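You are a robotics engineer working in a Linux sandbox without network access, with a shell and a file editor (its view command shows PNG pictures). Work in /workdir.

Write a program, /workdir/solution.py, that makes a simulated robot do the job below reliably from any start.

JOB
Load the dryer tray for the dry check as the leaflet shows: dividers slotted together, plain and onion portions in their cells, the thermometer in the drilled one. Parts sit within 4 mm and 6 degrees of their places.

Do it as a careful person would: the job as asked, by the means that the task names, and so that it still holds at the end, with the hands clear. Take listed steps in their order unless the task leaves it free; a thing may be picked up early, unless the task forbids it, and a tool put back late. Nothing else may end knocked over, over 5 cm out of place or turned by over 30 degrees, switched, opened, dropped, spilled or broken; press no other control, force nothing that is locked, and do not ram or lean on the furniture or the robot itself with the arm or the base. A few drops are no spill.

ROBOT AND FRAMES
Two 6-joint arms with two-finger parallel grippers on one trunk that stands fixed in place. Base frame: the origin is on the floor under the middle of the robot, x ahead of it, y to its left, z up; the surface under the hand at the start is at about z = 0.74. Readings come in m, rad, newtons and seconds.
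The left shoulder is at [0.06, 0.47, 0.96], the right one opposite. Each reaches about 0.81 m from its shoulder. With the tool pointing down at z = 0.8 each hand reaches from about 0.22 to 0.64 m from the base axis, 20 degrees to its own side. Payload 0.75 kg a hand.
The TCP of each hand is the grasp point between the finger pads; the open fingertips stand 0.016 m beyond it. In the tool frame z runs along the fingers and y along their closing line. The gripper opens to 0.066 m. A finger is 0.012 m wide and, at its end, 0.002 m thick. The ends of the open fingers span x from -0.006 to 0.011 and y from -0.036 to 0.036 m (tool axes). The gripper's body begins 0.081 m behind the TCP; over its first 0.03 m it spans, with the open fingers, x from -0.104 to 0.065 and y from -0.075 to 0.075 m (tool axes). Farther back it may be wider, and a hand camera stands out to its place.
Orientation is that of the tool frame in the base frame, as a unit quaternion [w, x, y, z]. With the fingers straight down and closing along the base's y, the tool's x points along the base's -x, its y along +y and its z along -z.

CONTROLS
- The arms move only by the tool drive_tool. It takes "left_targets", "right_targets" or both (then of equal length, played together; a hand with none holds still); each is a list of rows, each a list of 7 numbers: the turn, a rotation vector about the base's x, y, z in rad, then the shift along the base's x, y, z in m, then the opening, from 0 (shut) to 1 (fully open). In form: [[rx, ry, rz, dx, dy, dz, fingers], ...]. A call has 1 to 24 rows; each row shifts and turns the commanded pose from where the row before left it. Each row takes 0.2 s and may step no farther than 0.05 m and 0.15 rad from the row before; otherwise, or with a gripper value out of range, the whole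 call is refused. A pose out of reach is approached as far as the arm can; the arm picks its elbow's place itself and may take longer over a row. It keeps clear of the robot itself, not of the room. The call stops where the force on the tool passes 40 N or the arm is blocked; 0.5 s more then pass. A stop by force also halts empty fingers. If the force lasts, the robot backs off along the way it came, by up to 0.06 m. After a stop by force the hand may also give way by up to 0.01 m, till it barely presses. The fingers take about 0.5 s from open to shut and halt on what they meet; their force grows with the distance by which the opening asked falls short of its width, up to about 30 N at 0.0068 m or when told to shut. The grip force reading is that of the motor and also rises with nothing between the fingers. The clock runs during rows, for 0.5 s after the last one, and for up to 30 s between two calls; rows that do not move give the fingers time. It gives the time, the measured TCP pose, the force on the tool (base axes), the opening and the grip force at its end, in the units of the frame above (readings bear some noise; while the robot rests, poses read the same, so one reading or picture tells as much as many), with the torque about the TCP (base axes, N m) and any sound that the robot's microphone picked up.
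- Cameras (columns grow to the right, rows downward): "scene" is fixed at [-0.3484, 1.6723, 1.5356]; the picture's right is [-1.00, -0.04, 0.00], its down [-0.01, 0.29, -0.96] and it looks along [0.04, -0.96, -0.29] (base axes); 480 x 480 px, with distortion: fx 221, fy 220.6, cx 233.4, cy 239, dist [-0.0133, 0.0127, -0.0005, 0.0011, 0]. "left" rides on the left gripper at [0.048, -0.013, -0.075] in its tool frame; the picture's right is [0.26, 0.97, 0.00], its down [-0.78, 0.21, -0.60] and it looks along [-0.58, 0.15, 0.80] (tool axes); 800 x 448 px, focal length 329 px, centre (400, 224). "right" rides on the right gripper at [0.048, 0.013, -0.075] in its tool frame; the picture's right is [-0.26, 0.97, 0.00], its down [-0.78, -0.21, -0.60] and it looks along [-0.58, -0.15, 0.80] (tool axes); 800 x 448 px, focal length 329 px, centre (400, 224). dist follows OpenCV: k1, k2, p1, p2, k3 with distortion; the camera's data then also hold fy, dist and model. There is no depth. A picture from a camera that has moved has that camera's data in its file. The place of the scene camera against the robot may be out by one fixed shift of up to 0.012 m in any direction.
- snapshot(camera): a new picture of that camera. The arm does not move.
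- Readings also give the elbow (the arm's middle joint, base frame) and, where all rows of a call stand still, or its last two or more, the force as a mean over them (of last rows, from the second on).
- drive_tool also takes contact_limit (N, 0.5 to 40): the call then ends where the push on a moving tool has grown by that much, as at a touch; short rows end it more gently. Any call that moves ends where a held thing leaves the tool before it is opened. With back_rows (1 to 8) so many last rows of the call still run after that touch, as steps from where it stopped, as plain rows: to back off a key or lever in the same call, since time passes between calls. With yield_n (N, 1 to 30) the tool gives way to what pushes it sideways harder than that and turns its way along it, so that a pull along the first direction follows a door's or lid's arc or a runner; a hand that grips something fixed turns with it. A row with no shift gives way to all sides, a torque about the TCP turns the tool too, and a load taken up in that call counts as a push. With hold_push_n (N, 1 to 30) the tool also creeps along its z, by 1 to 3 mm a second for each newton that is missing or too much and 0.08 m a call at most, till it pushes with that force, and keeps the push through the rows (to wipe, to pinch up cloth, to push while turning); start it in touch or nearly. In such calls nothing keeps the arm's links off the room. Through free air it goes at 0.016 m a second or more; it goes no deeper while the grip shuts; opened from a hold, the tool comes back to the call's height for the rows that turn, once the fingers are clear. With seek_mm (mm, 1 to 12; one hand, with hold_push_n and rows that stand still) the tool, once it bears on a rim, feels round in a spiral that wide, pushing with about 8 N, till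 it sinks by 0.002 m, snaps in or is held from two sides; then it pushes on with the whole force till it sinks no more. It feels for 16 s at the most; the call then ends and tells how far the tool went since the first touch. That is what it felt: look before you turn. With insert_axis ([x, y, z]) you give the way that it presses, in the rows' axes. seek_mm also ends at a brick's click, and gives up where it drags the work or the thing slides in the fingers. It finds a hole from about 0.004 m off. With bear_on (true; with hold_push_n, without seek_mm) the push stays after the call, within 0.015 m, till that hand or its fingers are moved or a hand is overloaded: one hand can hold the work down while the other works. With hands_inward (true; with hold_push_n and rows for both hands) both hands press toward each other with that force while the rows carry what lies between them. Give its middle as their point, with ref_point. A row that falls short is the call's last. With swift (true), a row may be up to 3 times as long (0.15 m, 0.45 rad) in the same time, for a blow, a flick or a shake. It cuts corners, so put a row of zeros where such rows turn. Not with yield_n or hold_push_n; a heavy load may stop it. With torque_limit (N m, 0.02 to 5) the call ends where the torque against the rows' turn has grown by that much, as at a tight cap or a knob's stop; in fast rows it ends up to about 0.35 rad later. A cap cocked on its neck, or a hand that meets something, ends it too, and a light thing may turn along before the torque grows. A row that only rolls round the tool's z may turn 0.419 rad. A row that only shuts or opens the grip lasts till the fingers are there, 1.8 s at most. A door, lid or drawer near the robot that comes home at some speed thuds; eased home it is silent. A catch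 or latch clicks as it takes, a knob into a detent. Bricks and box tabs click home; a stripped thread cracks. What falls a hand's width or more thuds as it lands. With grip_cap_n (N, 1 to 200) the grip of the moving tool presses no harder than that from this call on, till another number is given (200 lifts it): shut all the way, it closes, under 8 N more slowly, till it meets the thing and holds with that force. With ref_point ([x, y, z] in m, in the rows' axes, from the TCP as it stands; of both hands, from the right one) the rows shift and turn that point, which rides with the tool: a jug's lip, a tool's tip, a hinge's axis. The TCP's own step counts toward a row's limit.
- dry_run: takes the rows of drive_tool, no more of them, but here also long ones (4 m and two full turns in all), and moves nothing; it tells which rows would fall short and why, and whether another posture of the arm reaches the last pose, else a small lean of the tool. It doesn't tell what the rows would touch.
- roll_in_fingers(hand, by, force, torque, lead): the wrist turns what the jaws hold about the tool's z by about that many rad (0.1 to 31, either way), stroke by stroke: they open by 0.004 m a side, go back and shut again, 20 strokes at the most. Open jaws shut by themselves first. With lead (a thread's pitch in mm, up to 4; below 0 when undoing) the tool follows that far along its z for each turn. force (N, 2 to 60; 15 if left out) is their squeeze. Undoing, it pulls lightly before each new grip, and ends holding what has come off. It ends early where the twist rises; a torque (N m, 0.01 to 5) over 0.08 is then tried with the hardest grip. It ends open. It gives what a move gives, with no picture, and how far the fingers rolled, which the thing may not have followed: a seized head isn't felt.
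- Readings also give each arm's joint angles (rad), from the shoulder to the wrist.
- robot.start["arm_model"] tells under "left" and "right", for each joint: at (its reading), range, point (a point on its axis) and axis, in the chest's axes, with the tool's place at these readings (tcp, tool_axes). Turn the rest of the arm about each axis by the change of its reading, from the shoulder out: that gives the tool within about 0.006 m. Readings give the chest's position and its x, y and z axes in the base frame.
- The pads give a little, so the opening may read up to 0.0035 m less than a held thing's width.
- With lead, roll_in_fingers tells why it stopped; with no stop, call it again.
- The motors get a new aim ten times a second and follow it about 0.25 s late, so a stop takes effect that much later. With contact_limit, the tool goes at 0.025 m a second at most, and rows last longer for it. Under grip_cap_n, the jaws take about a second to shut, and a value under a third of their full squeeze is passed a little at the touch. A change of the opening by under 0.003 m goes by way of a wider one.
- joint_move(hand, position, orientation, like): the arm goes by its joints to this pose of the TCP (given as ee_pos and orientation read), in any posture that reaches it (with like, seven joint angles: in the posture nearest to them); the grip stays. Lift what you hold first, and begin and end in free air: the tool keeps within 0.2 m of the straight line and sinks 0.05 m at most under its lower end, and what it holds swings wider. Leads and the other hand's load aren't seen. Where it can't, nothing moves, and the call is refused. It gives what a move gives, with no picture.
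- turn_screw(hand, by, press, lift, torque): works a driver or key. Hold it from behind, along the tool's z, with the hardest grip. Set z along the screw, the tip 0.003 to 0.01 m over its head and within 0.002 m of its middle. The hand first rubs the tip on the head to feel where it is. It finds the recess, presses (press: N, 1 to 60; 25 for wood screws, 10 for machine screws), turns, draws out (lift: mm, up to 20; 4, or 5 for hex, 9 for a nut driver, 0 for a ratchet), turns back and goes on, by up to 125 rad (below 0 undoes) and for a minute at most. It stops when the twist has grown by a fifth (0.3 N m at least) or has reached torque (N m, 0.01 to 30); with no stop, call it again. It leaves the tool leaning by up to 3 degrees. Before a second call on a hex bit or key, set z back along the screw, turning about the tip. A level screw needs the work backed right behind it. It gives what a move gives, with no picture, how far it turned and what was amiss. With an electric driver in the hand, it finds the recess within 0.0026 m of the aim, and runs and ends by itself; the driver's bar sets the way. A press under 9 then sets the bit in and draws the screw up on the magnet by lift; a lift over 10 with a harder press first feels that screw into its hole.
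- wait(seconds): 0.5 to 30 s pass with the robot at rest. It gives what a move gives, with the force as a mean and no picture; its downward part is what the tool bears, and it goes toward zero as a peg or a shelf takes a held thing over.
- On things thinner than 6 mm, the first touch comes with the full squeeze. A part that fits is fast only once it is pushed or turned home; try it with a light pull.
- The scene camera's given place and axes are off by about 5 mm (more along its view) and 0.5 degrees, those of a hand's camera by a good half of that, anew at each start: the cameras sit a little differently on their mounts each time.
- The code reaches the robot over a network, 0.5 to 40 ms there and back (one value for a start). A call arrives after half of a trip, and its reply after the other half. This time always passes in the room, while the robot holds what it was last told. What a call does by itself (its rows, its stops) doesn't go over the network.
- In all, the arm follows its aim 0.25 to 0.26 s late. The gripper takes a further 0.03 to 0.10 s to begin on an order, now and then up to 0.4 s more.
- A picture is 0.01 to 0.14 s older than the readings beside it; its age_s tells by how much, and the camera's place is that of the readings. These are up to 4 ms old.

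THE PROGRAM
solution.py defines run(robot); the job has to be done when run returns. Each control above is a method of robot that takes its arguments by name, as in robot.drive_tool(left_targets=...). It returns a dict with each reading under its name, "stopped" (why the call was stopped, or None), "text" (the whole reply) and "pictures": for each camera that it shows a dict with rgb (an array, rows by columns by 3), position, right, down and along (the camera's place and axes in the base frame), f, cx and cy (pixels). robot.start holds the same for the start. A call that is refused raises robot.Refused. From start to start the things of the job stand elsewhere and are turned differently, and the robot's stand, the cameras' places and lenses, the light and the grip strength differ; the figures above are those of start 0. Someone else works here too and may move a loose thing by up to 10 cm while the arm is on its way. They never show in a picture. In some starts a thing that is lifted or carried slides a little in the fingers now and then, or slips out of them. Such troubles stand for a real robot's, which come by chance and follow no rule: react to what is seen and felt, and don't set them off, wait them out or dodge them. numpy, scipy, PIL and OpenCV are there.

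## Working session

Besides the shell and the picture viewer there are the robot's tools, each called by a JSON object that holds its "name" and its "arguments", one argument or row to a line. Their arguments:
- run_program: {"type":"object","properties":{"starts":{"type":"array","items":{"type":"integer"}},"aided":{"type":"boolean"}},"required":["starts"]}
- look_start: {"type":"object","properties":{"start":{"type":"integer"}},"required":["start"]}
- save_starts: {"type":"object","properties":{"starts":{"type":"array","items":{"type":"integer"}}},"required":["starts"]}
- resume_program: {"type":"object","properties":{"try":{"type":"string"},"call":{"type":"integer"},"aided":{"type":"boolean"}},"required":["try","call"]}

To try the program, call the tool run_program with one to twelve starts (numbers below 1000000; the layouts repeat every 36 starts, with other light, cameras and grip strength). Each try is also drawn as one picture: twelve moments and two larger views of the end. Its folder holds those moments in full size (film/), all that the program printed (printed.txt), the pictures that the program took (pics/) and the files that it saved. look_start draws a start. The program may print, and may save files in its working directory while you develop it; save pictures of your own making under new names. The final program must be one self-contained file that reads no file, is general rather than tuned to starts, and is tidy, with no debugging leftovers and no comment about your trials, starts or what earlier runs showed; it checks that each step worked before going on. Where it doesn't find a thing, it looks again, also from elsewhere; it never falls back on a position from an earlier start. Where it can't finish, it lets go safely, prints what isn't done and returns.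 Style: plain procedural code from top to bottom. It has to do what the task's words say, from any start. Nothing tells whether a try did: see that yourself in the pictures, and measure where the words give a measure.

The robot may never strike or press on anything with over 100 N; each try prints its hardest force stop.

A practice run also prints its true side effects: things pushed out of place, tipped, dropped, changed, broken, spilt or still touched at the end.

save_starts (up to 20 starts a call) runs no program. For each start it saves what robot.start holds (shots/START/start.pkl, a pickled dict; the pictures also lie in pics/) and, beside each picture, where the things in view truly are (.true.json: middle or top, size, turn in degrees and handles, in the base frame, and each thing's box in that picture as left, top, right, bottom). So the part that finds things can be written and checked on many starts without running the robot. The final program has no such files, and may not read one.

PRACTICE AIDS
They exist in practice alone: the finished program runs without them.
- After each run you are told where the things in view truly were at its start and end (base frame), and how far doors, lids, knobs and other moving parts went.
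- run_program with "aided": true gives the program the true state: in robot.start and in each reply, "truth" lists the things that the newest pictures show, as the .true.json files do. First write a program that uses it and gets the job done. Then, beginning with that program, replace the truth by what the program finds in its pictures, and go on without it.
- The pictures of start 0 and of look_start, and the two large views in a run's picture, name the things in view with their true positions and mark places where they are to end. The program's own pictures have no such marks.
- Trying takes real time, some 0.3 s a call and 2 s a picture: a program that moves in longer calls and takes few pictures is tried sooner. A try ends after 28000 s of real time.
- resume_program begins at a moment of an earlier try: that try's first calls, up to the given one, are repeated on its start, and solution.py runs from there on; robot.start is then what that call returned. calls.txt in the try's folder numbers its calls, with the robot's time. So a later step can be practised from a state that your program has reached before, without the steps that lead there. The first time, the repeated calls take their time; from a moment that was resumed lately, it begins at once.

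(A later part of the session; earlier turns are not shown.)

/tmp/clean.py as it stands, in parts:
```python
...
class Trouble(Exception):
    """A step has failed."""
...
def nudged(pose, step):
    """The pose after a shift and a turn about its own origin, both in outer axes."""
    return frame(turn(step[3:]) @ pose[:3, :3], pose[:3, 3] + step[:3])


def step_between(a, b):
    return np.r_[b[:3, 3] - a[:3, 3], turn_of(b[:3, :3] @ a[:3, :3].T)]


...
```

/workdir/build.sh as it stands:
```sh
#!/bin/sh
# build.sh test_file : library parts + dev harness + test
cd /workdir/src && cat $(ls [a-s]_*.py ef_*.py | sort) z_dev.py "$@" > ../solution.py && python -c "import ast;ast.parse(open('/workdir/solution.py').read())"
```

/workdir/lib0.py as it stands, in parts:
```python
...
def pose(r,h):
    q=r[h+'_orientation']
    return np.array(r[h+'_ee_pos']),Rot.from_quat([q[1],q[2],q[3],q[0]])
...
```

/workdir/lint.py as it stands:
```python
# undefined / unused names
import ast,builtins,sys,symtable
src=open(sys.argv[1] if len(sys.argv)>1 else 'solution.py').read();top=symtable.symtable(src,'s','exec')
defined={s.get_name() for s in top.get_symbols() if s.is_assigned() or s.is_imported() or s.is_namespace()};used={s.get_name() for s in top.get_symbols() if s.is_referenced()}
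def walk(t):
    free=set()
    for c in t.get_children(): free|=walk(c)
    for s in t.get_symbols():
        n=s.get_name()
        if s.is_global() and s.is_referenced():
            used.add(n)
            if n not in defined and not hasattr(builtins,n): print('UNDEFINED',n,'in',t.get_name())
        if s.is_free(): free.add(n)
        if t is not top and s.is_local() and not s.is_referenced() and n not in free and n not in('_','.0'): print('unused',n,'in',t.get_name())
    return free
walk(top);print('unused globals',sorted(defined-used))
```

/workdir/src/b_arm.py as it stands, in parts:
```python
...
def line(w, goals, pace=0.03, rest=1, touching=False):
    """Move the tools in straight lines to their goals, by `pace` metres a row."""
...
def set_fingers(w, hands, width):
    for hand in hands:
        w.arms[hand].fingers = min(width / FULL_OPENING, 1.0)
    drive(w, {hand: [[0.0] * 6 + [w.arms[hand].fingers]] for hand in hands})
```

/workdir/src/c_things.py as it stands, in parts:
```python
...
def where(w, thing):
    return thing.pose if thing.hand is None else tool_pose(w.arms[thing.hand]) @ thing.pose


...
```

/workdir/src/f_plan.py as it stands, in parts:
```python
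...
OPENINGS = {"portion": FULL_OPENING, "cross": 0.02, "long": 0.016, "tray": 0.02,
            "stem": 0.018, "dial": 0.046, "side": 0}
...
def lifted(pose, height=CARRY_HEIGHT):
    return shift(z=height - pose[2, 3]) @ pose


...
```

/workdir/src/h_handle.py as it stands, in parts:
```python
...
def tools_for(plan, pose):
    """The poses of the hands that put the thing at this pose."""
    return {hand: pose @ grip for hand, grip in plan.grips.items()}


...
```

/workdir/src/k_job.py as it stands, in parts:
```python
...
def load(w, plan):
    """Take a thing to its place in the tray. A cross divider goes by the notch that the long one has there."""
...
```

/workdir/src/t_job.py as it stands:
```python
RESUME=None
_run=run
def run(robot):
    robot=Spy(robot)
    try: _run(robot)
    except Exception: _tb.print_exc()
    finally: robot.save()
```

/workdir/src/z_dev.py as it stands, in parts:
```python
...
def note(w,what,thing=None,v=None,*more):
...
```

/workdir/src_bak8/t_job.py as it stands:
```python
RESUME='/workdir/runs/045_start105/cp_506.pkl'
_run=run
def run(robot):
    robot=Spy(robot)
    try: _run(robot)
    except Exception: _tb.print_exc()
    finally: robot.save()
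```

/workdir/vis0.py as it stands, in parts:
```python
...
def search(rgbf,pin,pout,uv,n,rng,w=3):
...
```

{"name": "run_program", "arguments": {
  "starts": [114,122,123,126,127,129,130,131,132,133,139,144],
  "aided": false
}}

```text
start 114: the program ran to its end; ended at 1618 s after 1130 calls; force stops 0; side effects: none; picture: runs/051_start114/film.png
truly, at the start (base frame, m): dryer tray middle [0.629, 0.07, 0.758], turned -90.0 degrees; long divider middle [0.481, 0.07, 0.756], turned -90.0 degrees; cross divider middle [0.398, 0.185, 0.756], turned -90.0 degrees; cross divider middle [0.398, -0.045, 0.756], turned -90.0 degrees; cross divider middle [0.437, 0.185, 0.756], turned -90.0 degrees; cross divider middle [0.437, -0.045, 0.756], turned -90.0 degrees; plain beef portion middle [0.548, 0.573, 0.751], turned -177.0 degrees; plain beef portion middle [0.397, 0.449, 0.759], turned 177.0 degrees; plain beef portion middle [0.581, 0.385, 0.759], turned -2.0 degrees; plain beef portion middle [0.581, 0.475, 0.759], turned 5.0 degrees; onion beef portion middle [0.436, -0.245, 0.759], turned 3.0 degrees; onion beef portion middle [0.43, -0.454, 0.751], turned -107.0 degrees; onion beef portion middle [0.556, -0.245, 0.759], turned -5.0 degrees; onion beef portion middle [0.554, -0.428, 0.751], turned -148.0 degrees; onion beef portion middle [0.708, -0.25, 0.759], turned 170.0 degrees; drilled onion portion middle [0.676, -0.335, 0.759], turned -2.0 degrees
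truly, at the end (base frame, m): dryer tray middle [0.628, 0.07, 0.758], turned -90.0 degrees; long divider middle [0.627, 0.07, 0.759], turned -90.0 degrees; cross divider middle [0.627, 0.217, 0.759], turned 0.0 degrees; cross divider middle [0.626, -0.078, 0.759], turned 180.0 degrees; cross divider middle [0.627, 0.12, 0.759], turned 2.0 degrees; cross divider middle [0.627, 0.021, 0.759], turned 1.0 degrees; plain beef portion middle [0.675, 0.268, 0.762], turned -90.0 degrees; plain beef portion middle [0.583, 0.265, 0.762], turned -89.0 degrees; plain beef portion middle [0.581, 0.168, 0.762], turned 90.0 degrees; plain beef portion middle [0.674, 0.17, 0.762], turned 90.0 degrees; onion beef portion middle [0.581, -0.028, 0.762], turned -91.0 degrees; onion beef portion middle [0.674, -0.125, 0.762], turned -91.0 degrees; onion beef portion middle [0.674, -0.027, 0.762], turned 90.0 degrees; onion beef portion middle [0.581, 0.071, 0.762], turned 90.0 degrees; onion beef portion middle [0.676, 0.07, 0.762], turned -90.0 degrees; drilled onion portion middle [0.579, -0.125, 0.762], turned -90.0 degrees
The tray is loaded.

start 122: the program ran to its end; ended at 1795 s after 1239 calls; force stops 0; side effects: none; picture: runs/051_start122/film.png
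truly, at the start (base frame, m): dryer tray middle [0.628, 0.12, 0.758], turned -90.0 degrees; long divider middle [0.48, 0.12, 0.756], turned -90.0 degrees; cross divider middle [0.355, 0.142, 0.748], turned -90.0 degrees; cross divider middle [0.397, 0.005, 0.756], turned -90.0 degrees; cross divider middle [0.437, 0.235, 0.756], turned -90.0 degrees; cross divider middle [0.437, 0.005, 0.756], turned -90.0 degrees; plain beef portion middle [0.455, 0.436, 0.759], turned 3.0 degrees; plain beef portion middle [0.409, 0.572, 0.759], turned -94.0 degrees; plain beef portion middle [0.58, 0.435, 0.759], turned -2.0 degrees; plain beef portion middle [0.595, 0.539, 0.759], turned 57.0 degrees; onion beef portion middle [0.436, -0.195, 0.759], turned 3.0 degrees; onion beef portion middle [0.425, -0.319, 0.759], turned 11.0 degrees; onion beef portion middle [0.556, -0.195, 0.759], turned -5.0 degrees; onion beef portion middle [0.628, -0.415, 0.751], turned 4.0 degrees; onion beef portion middle [0.676, -0.195, 0.759], turned 3.0 degrees; drilled onion portion middle [0.689, -0.308, 0.759], turned 134.0 degrees
truly, at the end (base frame, m): dryer tray middle [0.628, 0.122, 0.758], turned -90.0 degrees; long divider middle [0.629, 0.122, 0.759], turned -90.0 degrees; cross divider middle [0.63, 0.269, 0.759], turned -1.0 degrees; cross divider middle [0.627, -0.025, 0.759], turned -180.0 degrees; cross divider middle [0.629, 0.171, 0.759], turned 179.0 degrees; cross divider middle [0.628, 0.072, 0.759], turned 0.0 degrees; plain beef portion middle [0.677, 0.319, 0.762], turned 91.0 degrees; plain beef portion middle [0.583, 0.318, 0.762], turned -90.0 degrees; plain beef portion middle [0.583, 0.221, 0.762], turned 90.0 degrees; plain beef portion middle [0.676,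 0.22, 0.762], turned -90.0 degrees; onion beef portion middle [0.581, 0.025, 0.762], turned 90.0 degrees; onion beef portion middle [0.674, -0.075, 0.762], turned 89.0 degrees; onion beef portion middle [0.583, 0.121, 0.762], turned 89.0 degrees; onion beef portion middle [0.673, 0.024, 0.762], turned 89.0 degrees; onion beef portion middle [0.676, 0.121, 0.762], turned 90.0 degrees; drilled onion portion middle [0.58, -0.075, 0.762], turned 91.0 degrees
Trouble: the cross is not where it was
The tray is loaded.

start 123: the program ran to its end; ended at 1648 s after 1098 calls; force stops 0; side effects: none; picture: runs/051_start123/film.png
truly, at the start (base frame, m): dryer tray middle [0.629, 0.07, 0.758], turned -90.0 degrees; long divider middle [0.48, 0.07, 0.756], turned -90.0 degrees; cross divider middle [0.397, 0.185, 0.756], turned -90.0 degrees; cross divider middle [0.397, -0.045, 0.756], turned -90.0 degrees; cross divider middle [0.437, 0.185, 0.756], turned -90.0 degrees; cross divider middle [0.437, -0.045, 0.756], turned -90.0 degrees; plain beef portion middle [0.5, 0.432, 0.759], turned 97.0 degrees; plain beef portion middle [0.506, 0.592, 0.751], turned 134.0 degrees; plain beef portion middle [0.594, 0.401, 0.759], turned 177.0 degrees; plain beef portion middle [0.775, 0.469, 0.755], turned -54.0 degrees; onion beef portion middle [0.436, -0.245, 0.759], turned 3.0 degrees; onion beef portion middle [0.485, -0.445, 0.751], turned 30.0 degrees; onion beef portion middle [0.556, -0.245, 0.759], turned -5.0 degrees; onion beef portion middle [0.556, -0.335, 0.759], turned 2.0 degrees; onion beef portion middle [0.695, -0.337, 0.759], turned -88.0 degrees; drilled onion portion middle [0.618, -0.448, 0.751], turned -24.0 degrees
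truly, at the end (base frame, m): dryer tray middle [0.629, 0.071, 0.758], turned -90.0 degrees; long divider middle [0.627, 0.071, 0.759], turned -90.0 degrees; cross divider middle [0.628, 0.12, 0.759], turned -180.0 degrees; cross divider middle [0.628, -0.077, 0.759], turned -180.0 degrees; cross divider middle [0.628, 0.218, 0.759], turned -180.0 degrees; cross divider middle [0.628, 0.022, 0.759], turned 0.0 degrees; plain beef portion middle [0.677, 0.266, 0.762], turned 90.0 degrees; plain beef portion middle [0.583, 0.169, 0.762], turned 90.0 degrees; plain beef portion middle [0.676, 0.17, 0.762], turned 90.0 degrees; onion beef portion middle [0.582, -0.026, 0.762], turned -90.0 degrees; onion beef portion middle [0.677, 0.07, 0.762], turned 90.0 degrees; onion beef portion middle [0.582, 0.072, 0.762], turned 90.0 degrees; onion beef portion middle [0.675, -0.027, 0.762], turned 90.0 degrees; onion beef portion middle [0.677, -0.125, 0.762], turned -90.0 degrees; drilled onion portion middle [0.58, -0.128, 0.762], turned -91.0 degrees; button thermometer middle [0.581, -0.128, 0.775], turned 134.0 degrees
Trouble: the cross is not where it was
The tray is loaded.

start 126: the program ran to its end; ended at 1167 s after 806 calls; force stops 0; side effects: none; picture: runs/051_start126/film.png
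truly, at the start (base frame, m): dryer tray middle [0.579, 0.07, 0.758], turned -90.0 degrees; long divider middle [0.43, 0.07, 0.756], turned -90.0 degrees; cross divider middle [0.348, 0.185, 0.756], turned -90.0 degrees; cross divider middle [0.348, -0.045, 0.756], turned -90.0 degrees; cross divider middle [0.388, 0.185, 0.756], turned -90.0 degrees; cross divider middle [0.388, -0.045, 0.756], turned -90.0 degrees; plain beef portion middle [0.381, 0.403, 0.759], turned -149.0 degrees; plain beef portion middle [0.369, 0.54, 0.756], turned -142.0 degrees; plain beef portion middle [0.53, 0.385, 0.759], turned -2.0 degrees; plain beef portion middle [0.532, 0.515, 0.759], turned 85.0 degrees; onion beef portion middle [0.343, -0.226, 0.759], turned 55.0 degrees; onion beef portion middle [0.367, -0.355, 0.759], turned -56.0 degrees; onion beef portion middle [0.53, -0.443, 0.751], turned -176.0 degrees; onion beef portion middle [0.528, -0.304, 0.759], turned -102.0 degrees; onion beef portion middle [0.626, -0.245, 0.759], turned 3.0 degrees; drilled onion portion middle [0.626, -0.335, 0.759], turned -2.0 degrees
truly, at the end (base frame, m): dryer tray middle [0.579, 0.071, 0.758], turned -90.0 degrees; long divider middle [0.578, 0.071, 0.759], turned -90.0 degrees; cross divider middle [0.579, 0.218, 0.759], turned 180.0 degrees; cross divider middle [0.577, -0.077, 0.759], turned 180.0 degrees; cross divider middle [0.578, 0.021, 0.759], turned 180.0 degrees; cross divider middle [0.579, 0.12, 0.759], turned 0.0 degrees; plain beef portion middle [0.628, 0.267, 0.762], turned -90.0 degrees; plain beef portion middle [0.534, 0.269, 0.762], turned -90.0 degrees; plain beef portion middle [0.534, 0.169, 0.762], turned -90.0 degrees; plain beef portion middle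 [0.626, 0.169, 0.762], turned 90.0 degrees; onion beef portion middle [0.626, -0.125, 0.762], turned -90.0 degrees; onion beef portion middle [0.531, -0.028, 0.762], turned -91.0 degrees; onion beef portion middle [0.626, -0.026, 0.762], turned -91.0 degrees; onion beef portion middle [0.533, 0.072, 0.762], turned -91.0 degrees; onion beef portion middle [0.626, 0.072, 0.762], turned 89.0 degrees; drilled onion portion middle [0.531, -0.126, 0.762], turned -91.0 degrees
Trouble: the cross is not where it was
The tray is loaded.

start 127: the program ran to its end; ended at 1060 s after 718 calls; force stops 0; side effects: none; picture: runs/051_start127/film.png
truly, at the start (base frame, m): dryer tray middle [0.529, 0.02, 0.758], turned -90.0 degrees; long divider middle [0.38, 0.02, 0.756], turned -90.0 degrees; cross divider middle [0.281, 0.149, 0.756], turned -98.0 degrees; cross divider middle [0.298, -0.095, 0.756], turned -90.0 degrees; cross divider middle [0.338, 0.135, 0.756], turned -90.0 degrees; cross divider middle [0.338, -0.095, 0.756], turned -90.0 degrees; plain beef portion middle [0.305, 0.353, 0.759], turned 146.0 degrees; plain beef portion middle [0.309, 0.48, 0.758], turned 51.0 degrees; plain beef portion middle [0.467, 0.373, 0.759], turned 23.0 degrees; plain beef portion middle [0.472, 0.536, 0.751], turned -31.0 degrees; onion beef portion middle [0.336, -0.295, 0.759], turned 3.0 degrees; onion beef portion middle [0.311, -0.418, 0.759], turned -71.0 degrees; onion beef portion middle [0.456, -0.295, 0.759], turned -5.0 degrees; onion beef portion middle [0.448, -0.47, 0.755], turned 48.0 degrees; onion beef portion middle [0.576, -0.295, 0.759], turned 3.0 degrees; drilled onion portion middle [0.573, -0.419, 0.759], turned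 3.0 degrees
truly, at the end (base frame, m): dryer tray middle [0.529, 0.02, 0.758], turned -90.0 degrees; long divider middle [0.528, 0.02, 0.759], turned -90.0 degrees; cross divider middle [0.528, 0.167, 0.759], turned -180.0 degrees; cross divider middle [0.529, -0.127, 0.759], turned 0.0 degrees; cross divider middle [0.529, 0.069, 0.759], turned 1.0 degrees; cross divider middle [0.529, -0.029, 0.759], turned -180.0 degrees; plain beef portion middle [0.482, 0.216, 0.762], turned -89.0 degrees; plain beef portion middle [0.575, 0.218, 0.762], turned 90.0 degrees; plain beef portion middle [0.482, 0.117, 0.762], turned 90.0 degrees; plain beef portion middle [0.575, 0.12, 0.762], turned -89.0 degrees; onion beef portion middle [0.482, -0.077, 0.762], turned -90.0 degrees; onion beef portion middle [0.576, -0.176, 0.762], turned -89.0 degrees; onion beef portion middle [0.483, 0.02, 0.762], turned 90.0 degrees; onion beef portion middle [0.577, -0.078, 0.762], turned 90.0 degrees; onion beef portion middle [0.576, 0.022, 0.762], turned 91.0 degrees; drilled onion portion middle [0.484, -0.177, 0.762], turned 91.0 degrees
The tray is loaded.

start 129: the program ran to its end; ended at 1503 s after 1015 calls; force stops 0; side effects: none; picture: runs/051_start129/film.png
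truly, at the start (base frame, m): dryer tray middle [0.579, -0.03, 0.758], turned -90.0 degrees; long divider middle [0.43, -0.03, 0.756], turned -90.0 degrees; cross divider middle [0.323, 0.235, 0.756], turned 99.0 degrees; cross divider middle [0.348, -0.145, 0.756], turned -90.0 degrees; cross divider middle [0.388, 0.085, 0.756], turned -90.0 degrees; cross divider middle [0.388, -0.145, 0.756], turned -90.0 degrees; plain beef portion middle [0.501, 0.496, 0.751], turned 154.0 degrees; plain beef portion middle [0.362, 0.488, 0.751], turned -123.0 degrees; plain beef portion middle [0.531, 0.285, 0.759], turned -2.0 degrees; plain beef portion middle [0.531, 0.375, 0.759], turned 5.0 degrees; onion beef portion middle [0.354, -0.296, 0.759], turned 93.0 degrees; onion beef portion middle [0.365, -0.412, 0.759], turned 84.0 degrees; onion beef portion middle [0.474, -0.364, 0.759], turned 153.0 degrees; onion beef portion middle [0.483, -0.479, 0.759], turned -108.0 degrees; onion beef portion middle [0.626, -0.345, 0.759], turned 3.0 degrees; drilled onion portion middle [0.601, -0.528, 0.751], turned 15.0 degrees
truly, at the end (base frame, m): dryer tray middle [0.578, -0.031, 0.758], turned -90.0 degrees; long divider middle [0.578, -0.03, 0.759], turned -90.0 degrees; cross divider middle [0.578, 0.019, 0.759], turned 0.0 degrees; cross divider middle [0.578, -0.177, 0.759], turned -1.0 degrees; cross divider middle [0.578, -0.08, 0.759], turned 180.0 degrees; cross divider middle [0.578, 0.117, 0.759], turned 0.0 degrees; plain beef portion middle [0.624, 0.067, 0.762], turned 89.0 degrees; plain beef portion middle [0.532, 0.165, 0.762], turned 90.0 degrees; plain beef portion middle [0.626, 0.165, 0.762], turned -90.0 degrees; plain beef portion middle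 [0.532, 0.067, 0.762], turned -90.0 degrees; onion beef portion middle [0.625, -0.228, 0.762], turned 90.0 degrees; onion beef portion middle [0.532, -0.129, 0.762], turned 89.0 degrees; onion beef portion middle [0.625, -0.13, 0.762], turned -90.0 degrees; onion beef portion middle [0.533, -0.03, 0.762], turned -91.0 degrees; onion beef portion middle [0.626, -0.031, 0.762], turned 90.0 degrees; drilled onion portion middle [0.531, -0.227, 0.762], turned -90.0 degrees
Trouble: the cross is not where it was
The tray is loaded.

start 130: the program ran to its end; ended at 1788 s after 1260 calls; force stops 0; side effects: none; picture: runs/051_start130/film.png
truly, at the start (base frame, m): dryer tray middle [0.528, 0.07, 0.758], turned -90.0 degrees; long divider middle [0.38, 0.07, 0.756], turned -90.0 degrees; cross divider middle [0.337, 0.185, 0.756], turned -90.0 degrees; cross divider middle [0.338, -0.045, 0.756], turned -90.0 degrees; plain beef portion middle [0.355, 0.385, 0.759], turned 4.0 degrees; plain beef portion middle [0.412, 0.519, 0.759], turned 48.0 degrees; plain beef portion middle [0.48, 0.385, 0.759], turned -2.0 degrees; plain beef portion middle [0.673, 0.413, 0.756], turned 10.0 degrees; onion beef portion middle [0.348, -0.271, 0.759], turned -88.0 degrees; onion beef portion middle [0.36, -0.418, 0.755], turned -75.0 degrees; onion beef portion middle [0.456, -0.245, 0.759], turned -5.0 degrees; onion beef portion middle [0.463, -0.394, 0.757], turned -137.0 degrees; onion beef portion middle [0.576, -0.245, 0.759], turned 3.0 degrees; drilled onion portion middle [0.576, -0.335, 0.759], turned -2.0 degrees; button thermometer middle [0.58, 0.386, 0.763], turned -14.0 degrees; green board middle [0.453, 0.07, 0.744], turned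 -90.0 degrees
truly, at the end (base frame, m): dryer tray middle [0.529, 0.071, 0.758], turned -90.0 degrees; long divider middle [0.53, 0.071, 0.759], turned -90.0 degrees; cross divider middle [0.529, 0.218, 0.759], turned 0.0 degrees; cross divider middle [0.53, -0.077, 0.759], turned 0.0 degrees; cross divider middle [0.53, 0.022, 0.759], turned 180.0 degrees; cross divider middle [0.53, 0.12, 0.759], turned 0.0 degrees; plain beef portion middle [0.483, 0.266, 0.762], turned 90.0 degrees; plain beef portion middle [0.577, 0.267, 0.762], turned 90.0 degrees; plain beef portion middle [0.483, 0.169, 0.762], turned 89.0 degrees; plain beef portion middle [0.576, 0.168, 0.762], turned -91.0 degrees; onion beef portion middle [0.574, -0.126, 0.762], turned -90.0 degrees; onion beef portion middle [0.482, -0.026, 0.762], turned -90.0 degrees; onion beef portion middle [0.481, 0.071, 0.762], turned 89.0 degrees; onion beef portion middle [0.574, -0.026, 0.762], turned -91.0 degrees; onion beef portion middle [0.576, 0.07, 0.762], turned 91.0 degrees; drilled onion portion middle [0.479, -0.126, 0.762], turned -91.0 degrees
Trouble: the cross is not where it was
The tray is loaded.

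start 131: the program ran to its end; ended at 1900 s after 1293 calls; force stops 0; side effects: none; picture: runs/051_start131/film.png
truly, at the start (base frame, m): dryer tray middle [0.579, -0.03, 0.758], turned -90.0 degrees; long divider middle [0.43, -0.03, 0.756], turned -90.0 degrees; cross divider middle [0.348, 0.085, 0.756], turned -90.0 degrees; cross divider middle [0.348, -0.145, 0.756], turned -90.0 degrees; cross divider middle [0.388, 0.085, 0.756], turned -90.0 degrees; cross divider middle [0.388, -0.145, 0.756], turned -90.0 degrees; plain beef portion middle [0.352, 0.321, 0.759], turned 142.0 degrees; plain beef portion middle [0.447, 0.491, 0.751], turned 166.0 degrees; plain beef portion middle [0.531, 0.285, 0.759], turned -2.0 degrees; plain beef portion middle [0.574, 0.449, 0.755], turned 10.0 degrees; onion beef portion middle [0.386, -0.345, 0.759], turned 3.0 degrees; onion beef portion middle [0.386, -0.435, 0.759], turned -4.0 degrees; onion beef portion middle [0.506, -0.345, 0.759], turned -5.0 degrees; onion beef portion middle [0.506, -0.435, 0.759], turned 2.0 degrees; onion beef portion middle [0.622, -0.454, 0.759], turned -105.0 degrees; drilled onion portion middle [0.389, -0.509, 0.751], turned 1.0 degrees
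truly, at the end (base frame, m): dryer tray middle [0.581, -0.029, 0.758], turned -90.0 degrees; long divider middle [0.579, -0.028, 0.759], turned -90.0 degrees; cross divider middle [0.579, 0.021, 0.759], turned 1.0 degrees; cross divider middle [0.578, 0.119, 0.759], turned 1.0 degrees; cross divider middle [0.58, -0.078, 0.759], turned -180.0 degrees; cross divider middle [0.581, -0.175, 0.759], turned 1.0 degrees; plain beef portion middle [0.531, 0.168, 0.762], turned 91.0 degrees; plain beef portion middle [0.625, 0.168, 0.762], turned 91.0 degrees; plain beef portion middle [0.532, 0.07, 0.762], turned -89.0 degrees; plain beef portion middle [0.627, 0.069, 0.762], turned -89.0 degrees; onion beef portion middle [0.535, -0.128, 0.762], turned -90.0 degrees; onion beef portion middle [0.63, -0.226, 0.762], turned -89.0 degrees; onion beef portion middle [0.534, -0.028, 0.762], turned -90.0 degrees; onion beef portion middle [0.629, -0.127, 0.762], turned -89.0 degrees; onion beef portion middle [0.627, -0.027, 0.762], turned -90.0 degrees; drilled onion portion middle [0.536, -0.229, 0.762], turned -89.0 degrees
Trouble: the fingers are held up on their way to the long
Trouble: the portion is not where it was
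The tray is loaded.

start 132: the program ran to its end; ended at 1030 s after 705 calls; force stops 0; side effects: none; picture: runs/051_start132/film.png
truly, at the start (base frame, m): dryer tray middle [0.579, -0.03, 0.758], turned -90.0 degrees; long divider middle [0.431, -0.03, 0.756], turned -90.0 degrees; cross divider middle [0.348, 0.085, 0.756], turned -90.0 degrees; cross divider middle [0.348, -0.145, 0.756], turned -90.0 degrees; cross divider middle [0.388, 0.085, 0.756], turned -90.0 degrees; cross divider middle [0.388, -0.145, 0.756], turned -90.0 degrees; plain beef portion middle [0.406, 0.285, 0.759], turned 4.0 degrees; plain beef portion middle [0.376, 0.438, 0.757], turned 148.0 degrees; plain beef portion middle [0.514, 0.295, 0.759], turned -66.0 degrees; plain beef portion middle [0.517, 0.428, 0.758], turned -84.0 degrees; onion beef portion middle [0.352, -0.333, 0.759], turned -62.0 degrees; onion beef portion middle [0.386, -0.435, 0.759], turned -4.0 degrees; onion beef portion middle [0.618, -0.393, 0.759], turned 80.0 degrees; onion beef portion middle [0.503, -0.352, 0.759], turned 10.0 degrees; onion beef portion middle [0.425, -0.543, 0.751], turned -38.0 degrees; drilled onion portion middle [0.635, -0.519, 0.751], turned 179.0 degrees
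truly, at the end (base frame, m): dryer tray middle [0.578, -0.031, 0.758], turned -90.0 degrees; long divider middle [0.579, -0.031, 0.759], turned -90.0 degrees; cross divider middle [0.579, 0.018, 0.759], turned 1.0 degrees; cross divider middle [0.579, 0.117, 0.759], turned 0.0 degrees; cross divider middle [0.579, -0.08, 0.759], turned -180.0 degrees; cross divider middle [0.579, -0.179, 0.759], turned 179.0 degrees; plain beef portion middle [0.625, 0.165, 0.762], turned 90.0 degrees; plain beef portion middle [0.532, 0.166, 0.762], turned -90.0 degrees; plain beef portion middle [0.624, 0.068, 0.762], turned -90.0 degrees; plain beef portion middle [0.531, 0.067, 0.762], turned -90.0 degrees; onion beef portion middle [0.624, -0.228, 0.762], turned -90.0 degrees; onion beef portion middle [0.53, -0.128, 0.762], turned 90.0 degrees; onion beef portion middle [0.625, -0.03, 0.762], turned 89.0 degrees; onion beef portion middle [0.531, -0.03, 0.762], turned 90.0 degrees; onion beef portion middle [0.625, -0.129, 0.762], turned 89.0 degrees; drilled onion portion middle [0.531, -0.227, 0.762], turned -91.0 degrees
The tray is loaded.

start 133: the program ran to its end; ended at 1032 s after 687 calls; force stops 0; side effects: none; picture: runs/051_start133/film.png
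truly, at the start (base frame, m): dryer tray middle [0.529, -0.03, 0.758], turned -90.0 degrees; long divider middle [0.381, -0.03, 0.756], turned -90.0 degrees; cross divider middle [0.297, 0.085, 0.756], turned -90.0 degrees; cross divider middle [0.287, -0.16, 0.756], turned 83.0 degrees; cross divider middle [0.338, 0.085, 0.756], turned -90.0 degrees; cross divider middle [0.338, -0.145, 0.756], turned -90.0 degrees; plain beef portion middle [0.356, 0.285, 0.759], turned 4.0 degrees; plain beef portion middle [0.488, 0.285, 0.759], turned -14.0 degrees; plain beef portion middle [0.623, 0.412, 0.759], turned -158.0 degrees; plain beef portion middle [0.48, 0.399, 0.759], turned -4.0 degrees; onion beef portion middle [0.336, -0.345, 0.759], turned 3.0 degrees; onion beef portion middle [0.336, -0.435, 0.759], turned -4.0 degrees; onion beef portion middle [0.447, -0.426, 0.759], turned 88.0 degrees; onion beef portion middle [0.333, -0.538, 0.751], turned 10.0 degrees; onion beef portion middle [0.514, -0.564, 0.751], turned -3.0 degrees; drilled onion portion middle [0.592, -0.396, 0.759], turned 145.0 degrees
truly, at the end (base frame, m): dryer tray middle [0.53, -0.03, 0.758], turned -90.0 degrees; long divider middle [0.529, -0.031, 0.759], turned -90.0 degrees; cross divider middle [0.53, 0.116, 0.759], turned 180.0 degrees; cross divider middle [0.529, -0.178, 0.759], turned 179.0 degrees; cross divider middle [0.529, 0.018, 0.759], turned 0.0 degrees; cross divider middle [0.529, -0.08, 0.759], turned 180.0 degrees; plain beef portion middle [0.484, 0.167, 0.762], turned 90.0 degrees; plain beef portion middle [0.484, 0.069, 0.762], turned 91.0 degrees; plain beef portion middle [0.577, 0.069, 0.762], turned 90.0 degrees; plain beef portion middle [0.578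, 0.167, 0.762], turned 90.0 degrees; onion beef portion middle [0.483, -0.128, 0.762], turned 90.0 degrees; onion beef portion middle [0.577, -0.127, 0.762], turned 90.0 degrees; onion beef portion middle [0.483, -0.03, 0.762], turned 90.0 degrees; onion beef portion middle [0.576, -0.227, 0.762], turned 90.0 degrees; onion beef portion middle [0.576, -0.03, 0.762], turned 90.0 degrees; drilled onion portion middle [0.484, -0.226, 0.762], turned 90.0 degrees
The tray is loaded.

start 139: the program ran to its end; ended at 1130 s after 767 calls; force stops 0; side effects: none; picture: runs/051_start139/film.png
truly, at the start (base frame, m): dryer tray middle [0.528, 0.02, 0.758], turned -90.0 degrees; long divider middle [0.38, 0.02, 0.756], turned -90.0 degrees; cross divider middle [0.297, 0.135, 0.756], turned -90.0 degrees; cross divider middle [0.297, -0.095, 0.756], turned -90.0 degrees; cross divider middle [0.337, 0.135, 0.756], turned -90.0 degrees; cross divider middle [0.337, -0.095, 0.756], turned -90.0 degrees; plain beef portion middle [0.305, 0.323, 0.759], turned 73.0 degrees; plain beef portion middle [0.299, 0.479, 0.757], turned -1.0 degrees; plain beef portion middle [0.677, 0.413, 0.755], turned 5.0 degrees; plain beef portion middle [0.457, 0.513, 0.755], turned 40.0 degrees; onion beef portion middle [0.396, -0.504, 0.751], turned 24.0 degrees; onion beef portion middle [0.289, -0.452, 0.756], turned -80.0 degrees; onion beef portion middle [0.42, -0.342, 0.759], turned 24.0 degrees; onion beef portion middle [0.304, -0.277, 0.759], turned 111.0 degrees; onion beef portion middle [0.576, -0.295, 0.759], turned 3.0 degrees; drilled onion portion middle [0.6, -0.398, 0.759], turned 49.0 degrees
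truly, at the end (base frame, m): dryer tray middle [0.529, 0.019, 0.758], turned -90.0 degrees; long divider middle [0.529, 0.018, 0.759], turned -90.0 degrees; cross divider middle [0.53, 0.166, 0.759], turned 180.0 degrees; cross divider middle [0.529, -0.129, 0.759], turned 180.0 degrees; cross divider middle [0.529, 0.068, 0.759], turned 0.0 degrees; cross divider middle [0.529, -0.031, 0.759], turned -180.0 degrees; plain beef portion middle [0.576, 0.215, 0.762], turned 90.0 degrees; plain beef portion middle [0.482, 0.216, 0.762], turned -90.0 degrees; plain beef portion middle [0.575, 0.119, 0.762], turned -90.0 degrees; plain beef portion middle [0.483, 0.117, 0.762], turned 90.0 degrees; onion beef portion middle [0.482, -0.08, 0.762], turned 90.0 degrees; onion beef portion middle [0.575, -0.177, 0.762], turned -91.0 degrees; onion beef portion middle [0.578, -0.08, 0.762], turned -90.0 degrees; onion beef portion middle [0.575, 0.018, 0.762], turned 90.0 degrees; onion beef portion middle [0.483, 0.018, 0.762], turned 90.0 degrees; drilled onion portion middle [0.483, -0.178, 0.762], turned 90.0 degrees
Trouble: the portion is not where it was
The tray is loaded.

start 144: the program ran to its end; ended at 1106 s after 760 calls; force stops 0; side effects: none; picture: runs/051_start144/film.png
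truly, at the start (base frame, m): dryer tray middle [0.579, -0.03, 0.758], turned -90.0 degrees; long divider middle [0.431, -0.03, 0.756], turned -90.0 degrees; cross divider middle [0.347, 0.085, 0.756], turned -90.0 degrees; cross divider middle [0.348, -0.145, 0.756], turned -90.0 degrees; cross divider middle [0.387, 0.085, 0.756], turned -90.0 degrees; cross divider middle [0.388, -0.145, 0.756], turned -90.0 degrees; plain beef portion middle [0.431, 0.34, 0.759], turned 91.0 degrees; plain beef portion middle [0.417, 0.454, 0.756], turned 38.0 degrees; plain beef portion middle [0.539, 0.327, 0.759], turned -87.0 degrees; plain beef portion middle [0.582, 0.453, 0.756], turned -125.0 degrees; onion beef portion middle [0.386, -0.345, 0.759], turned 3.0 degrees; onion beef portion middle [0.351, -0.501, 0.756], turned -161.0 degrees; onion beef portion middle [0.506, -0.345, 0.759], turned -5.0 degrees; onion beef portion middle [0.508, -0.525, 0.751], turned -159.0 degrees; onion beef portion middle [0.626, -0.345, 0.759], turned 3.0 degrees; drilled onion portion middle [0.643, -0.489, 0.758], turned -15.0 degrees
truly, at the end (base frame, m): dryer tray middle [0.578, -0.03, 0.758], turned -90.0 degrees; long divider middle [0.577, -0.03, 0.759], turned -90.0 degrees; cross divider middle [0.577, 0.117, 0.759], turned 0.0 degrees; cross divider middle [0.577, -0.177, 0.759], turned 0.0 degrees; cross divider middle [0.577, 0.02, 0.759], turned 0.0 degrees; cross divider middle [0.577, -0.079, 0.759], turned -180.0 degrees; plain beef portion middle [0.624, 0.168, 0.762], turned 90.0 degrees; plain beef portion middle [0.533, 0.168, 0.762], turned 90.0 degrees; plain beef portion middle [0.531, 0.069, 0.762], turned -90.0 degrees; plain beef portion middle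 [0.626, 0.069, 0.762], turned 90.0 degrees; onion beef portion middle [0.532, -0.128, 0.762], turned 90.0 degrees; onion beef portion middle [0.624, -0.226, 0.762], turned -91.0 degrees; onion beef portion middle [0.623, -0.128, 0.762], turned -91.0 degrees; onion beef portion middle [0.532, -0.029, 0.762], turned -90.0 degrees; onion beef portion middle [0.625, -0.029, 0.762], turned 90.0 degrees; drilled onion portion middle [0.532, -0.227, 0.762], turned -89.0 degrees
The tray is loaded.
```

```bash
cd /workdir && ls runs/051_start114 runs/051_start114/film | head -30 && ls runs/051_start114/pics | tail -4 && cat > ends.py <<'E'
import glob,sys,cv2,numpy as np
ims=[]
for d in sorted(glob.glob(f'runs/{sys.argv[1]}*')):
    im=cv2.imread(d+'/film.png')[720:930,640:1200].copy();cv2.putText(im,d.split('start')[1],(3,18),0,0.6,(255,255,255),2);ims.append(im)
while len(ims)%3: ims.append(ims[0]*0)
cv2.imwrite('v/ends.png',np.vstack([np.hstack(ims[i:i+3]) for i in range(0,len(ims),3)]))
E
python ends.py 051
```

```text
runs/051_start114:
calls.txt
film
film.png
pics
printed.txt
solution.py

runs/051_start114/film:
00_0s.png
01_66s.png
02_105s.png
03_173s.png
04_267s.png
05_381s.png
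06_591s.png
07_770s.png
08_953s.png
09_1179s.png
10_1378s.png
11_1618s.png
983_right.json
983_right.png
987_right.json
987_right.png
```

View /workdir/v/ends.png

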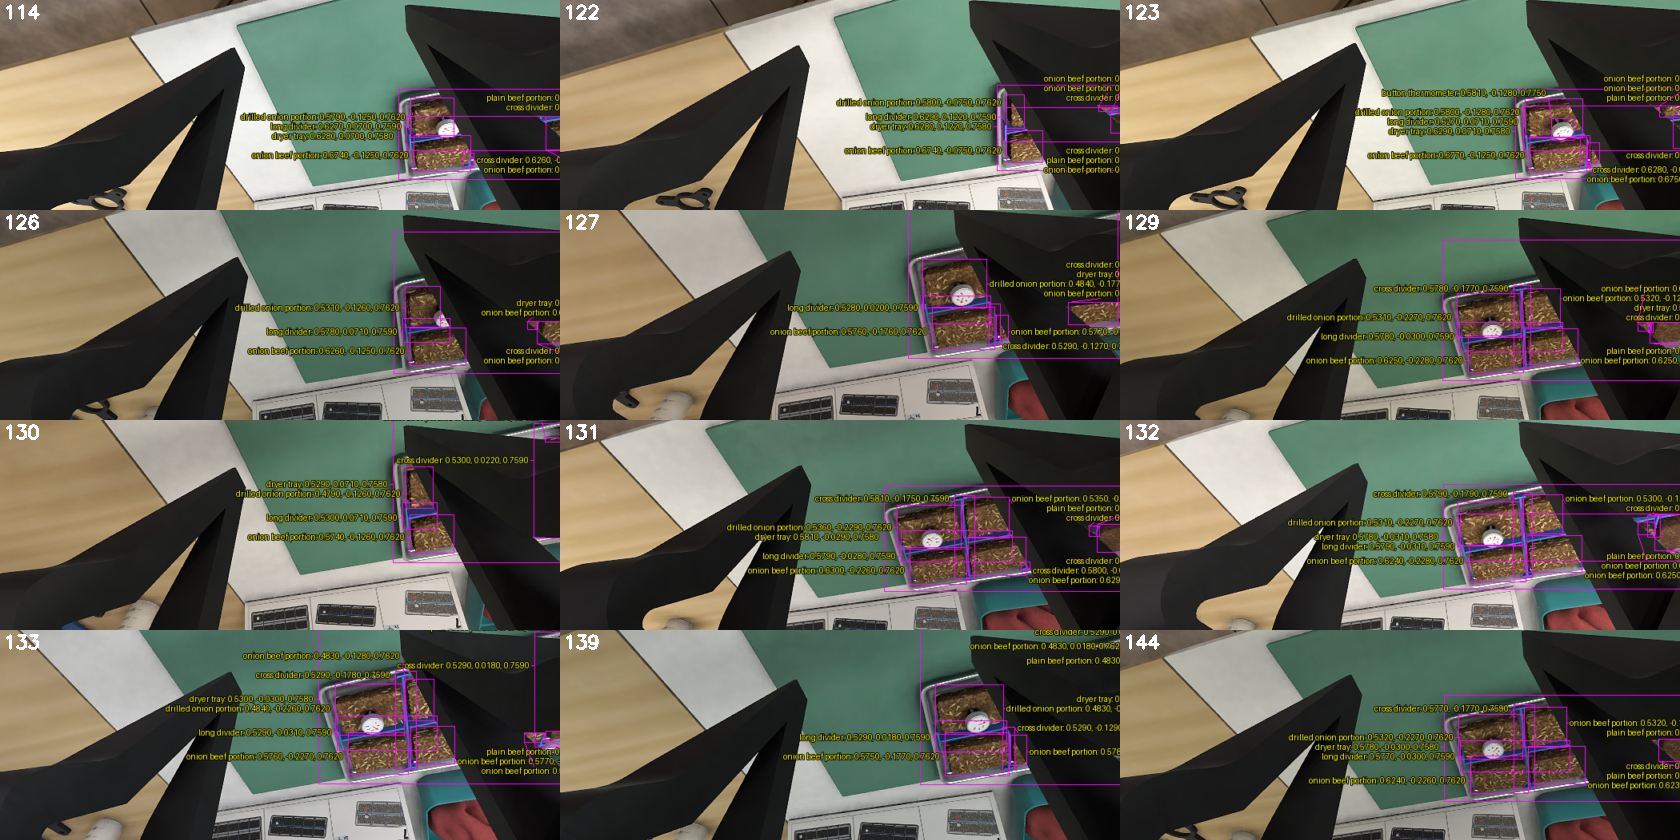

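```bash
cd /workdir && cat > last.py <<'E'
import glob,sys,cv2,numpy as np,os
ims=[]
for d in sorted(glob.glob(f'runs/{sys.argv[1]}*')):
    P=sorted(glob.glob(d+'/pics/*.png'),key=lambda p:int(os.path.basename(p).split('_')[0]))[-3:]
    im=np.hstack([cv2.imread(p)[10:190,310:490][::-1,::-1] for p in P]).copy();cv2.putText(im,d.split('start')[1],(3,18),0,0.6,(255,255,255),2);ims.append(im)
while len(ims)%3: ims.append(ims[0]*0)
cv2.imwrite('v/last.png',np.vstack([np.hstack(ims[i:i+3]) for i in range(0,len(ims),3)]))
E
python last.py 051
```

```text
(no output)
```

View /workdir/v/last.png

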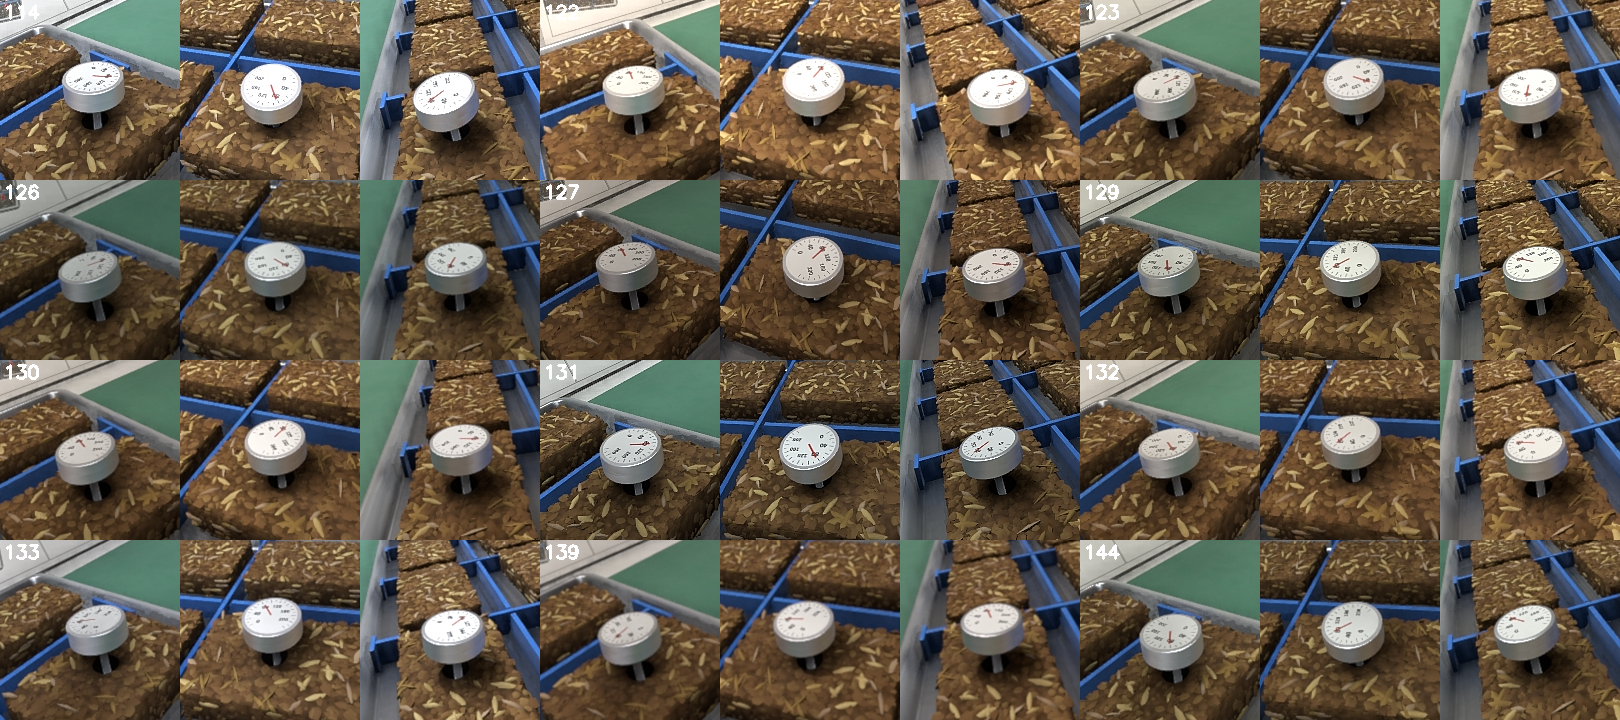

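```bash
cd /workdir && cmp solution.py clean_v1.py && cmp solution.py runs/051_start114/solution.py && echo same && cat runs/051_start*/printed.txt | sort | uniq -c && ls runs/051_start131/pics | wc -l
```

```text
same
     12 The tray is loaded.
      5 Trouble: the cross is not where it was
      1 Trouble: the fingers are held up on their way to the long
      2 Trouble: the portion is not where it was
968
```

```bash
cd /workdir && python - <<'E'
import pickle,glob,re,collections
for d in sorted(glob.glob('runs/03[12]*')+glob.glob('runs/045*')+glob.glob('runs/050*')):
    try: L=pickle.load(open(d+'/log.pkl','rb'))
    except Exception as e: print(d,'no log');continue
    out=[]
    for i,(n,kw,r) in enumerate(L):
        if r.get('stopped'): out.append((i,r['stopped'][:70]))
        m=re.search(r'[^\n]*(thud|sound|slip)[^\n]*',r.get('text',''))
        if m and i: out.append((i,m.group(0)[:70]))
    big=[]
    for l in open(d+'/notes.txt'):
        p=l.split()
        if len(p)>8 and p[1]=='held' and p[2] in('portion','cross'):
            v=list(map(float,p[3:9]))
            if abs(v[0])>4.5 or abs(v[2])>4 or abs(v[4])>7: big.append((int(p[0]),p[2][0],v[0],v[2],v[4]))
    print(d[5:],out[:4],big[:4])
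E
```

```text
031_start14 [] []
031_start42 [] []
031_start51 [] []
031_start54 [] []
031_start55 [] []
031_start57 [] []
032_start58 [] []
032_start59 [] []
032_start60 [] []
032_start61 [] []
032_start62 [] []
032_start64 [] []
032_start65 [] []
032_start66 [] [(360, 'p', 0.5, 5.0, 3.9)]
032_start67 [] []
032_start68 [] []
032_start69 [] [(546, 'p', 1.1, 6.9, 3.4)]
032_start87 [(676, 'stopped in row 3 (right hand): the force on the tool passed its limit ')] []
045_start100 [] []
045_start101 [] [(168, 'c', 0.1, -2.9, -9.3), (361, 'p', 1.2, 6.7, 4.3), (427, 'p', 5.0, 4.6, 4.6)]
045_start102 [] []
045_start103 [] []
045_start104 [] []
045_start105 [] [(405, 'p', 0.8, 4.1, 2.8)]
045_start106 [] [(373, 'p', 1.5, 4.6, 1.7)]
045_start107 [] []
045_start108 [(234, 'stopped in row 1 (left hand): the force on the tool passed its limit a')] [(581, 'p', -0.1, 1.3, 7.9), (585, 'p', 0.2, 1.4, 10.1), (589, 'p', -0.1, 0.5, 8.1), (594, 'p', 0.2, 0.4, 8.4)]
045_start109 [] []
045_start110 [] [(477, 'p', 0.0, 5.4, 4.0)]
045_start111 [] []
050_start112 [] []
050_start113 [] []
050_start115 [] []
050_start116 [] []
050_start117 [] []
050_start118 [] []
050_start119 [] []
050_start120 [] []
050_start121 [] []
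050_start124 [] []
050_start125 [] []
050_start128 [] []
```

```bash
cd /workdir && cp -r src src_bak9 && cat > src/t_fall.py <<'E'
_set_down=set_down
_plan={}
def set_down(w,plan,base,place):
    if not _plan:
        g=np.random.default_rng(int(abs(w.robot.start['left_ee_pos'][0])*1e5));_plan.update(g=g,n={},at={'long':[1]*(g.random()<.3),'cross':[g.integers(1,5)]*(g.random()<.7),'portion':list(g.choice(np.arange(1,12),2,replace=False)),'thermometer':[1]*(g.random()<.5)})
    t=plan.thing;n=_plan['n'][t.name]=_plan['n'].get(t.name,0)+1
    if n in _plan['at'][t.name] and not RESUME:
        a=where(w,t);f=_plan['g'].random() if t.name!='thermometer' else 1
        line(w,tools_for(plan,nudged(a,f*step_between(a,lifted(base.pose@place)))),0.025)
        set_fingers(w,list(plan.grips),OPENINGS[plan.part]);set_fingers(w,list(plan.grips),0)
        note(w,'LET FALL',t.sort,round(f,2))
        raise Trouble('let fall '+t.sort)
    return _set_down(w,plan,base,place)
E
./build.sh t_job.py t_fall.py; python lint.py | grep UNDEF
```

```text
(no output)
```

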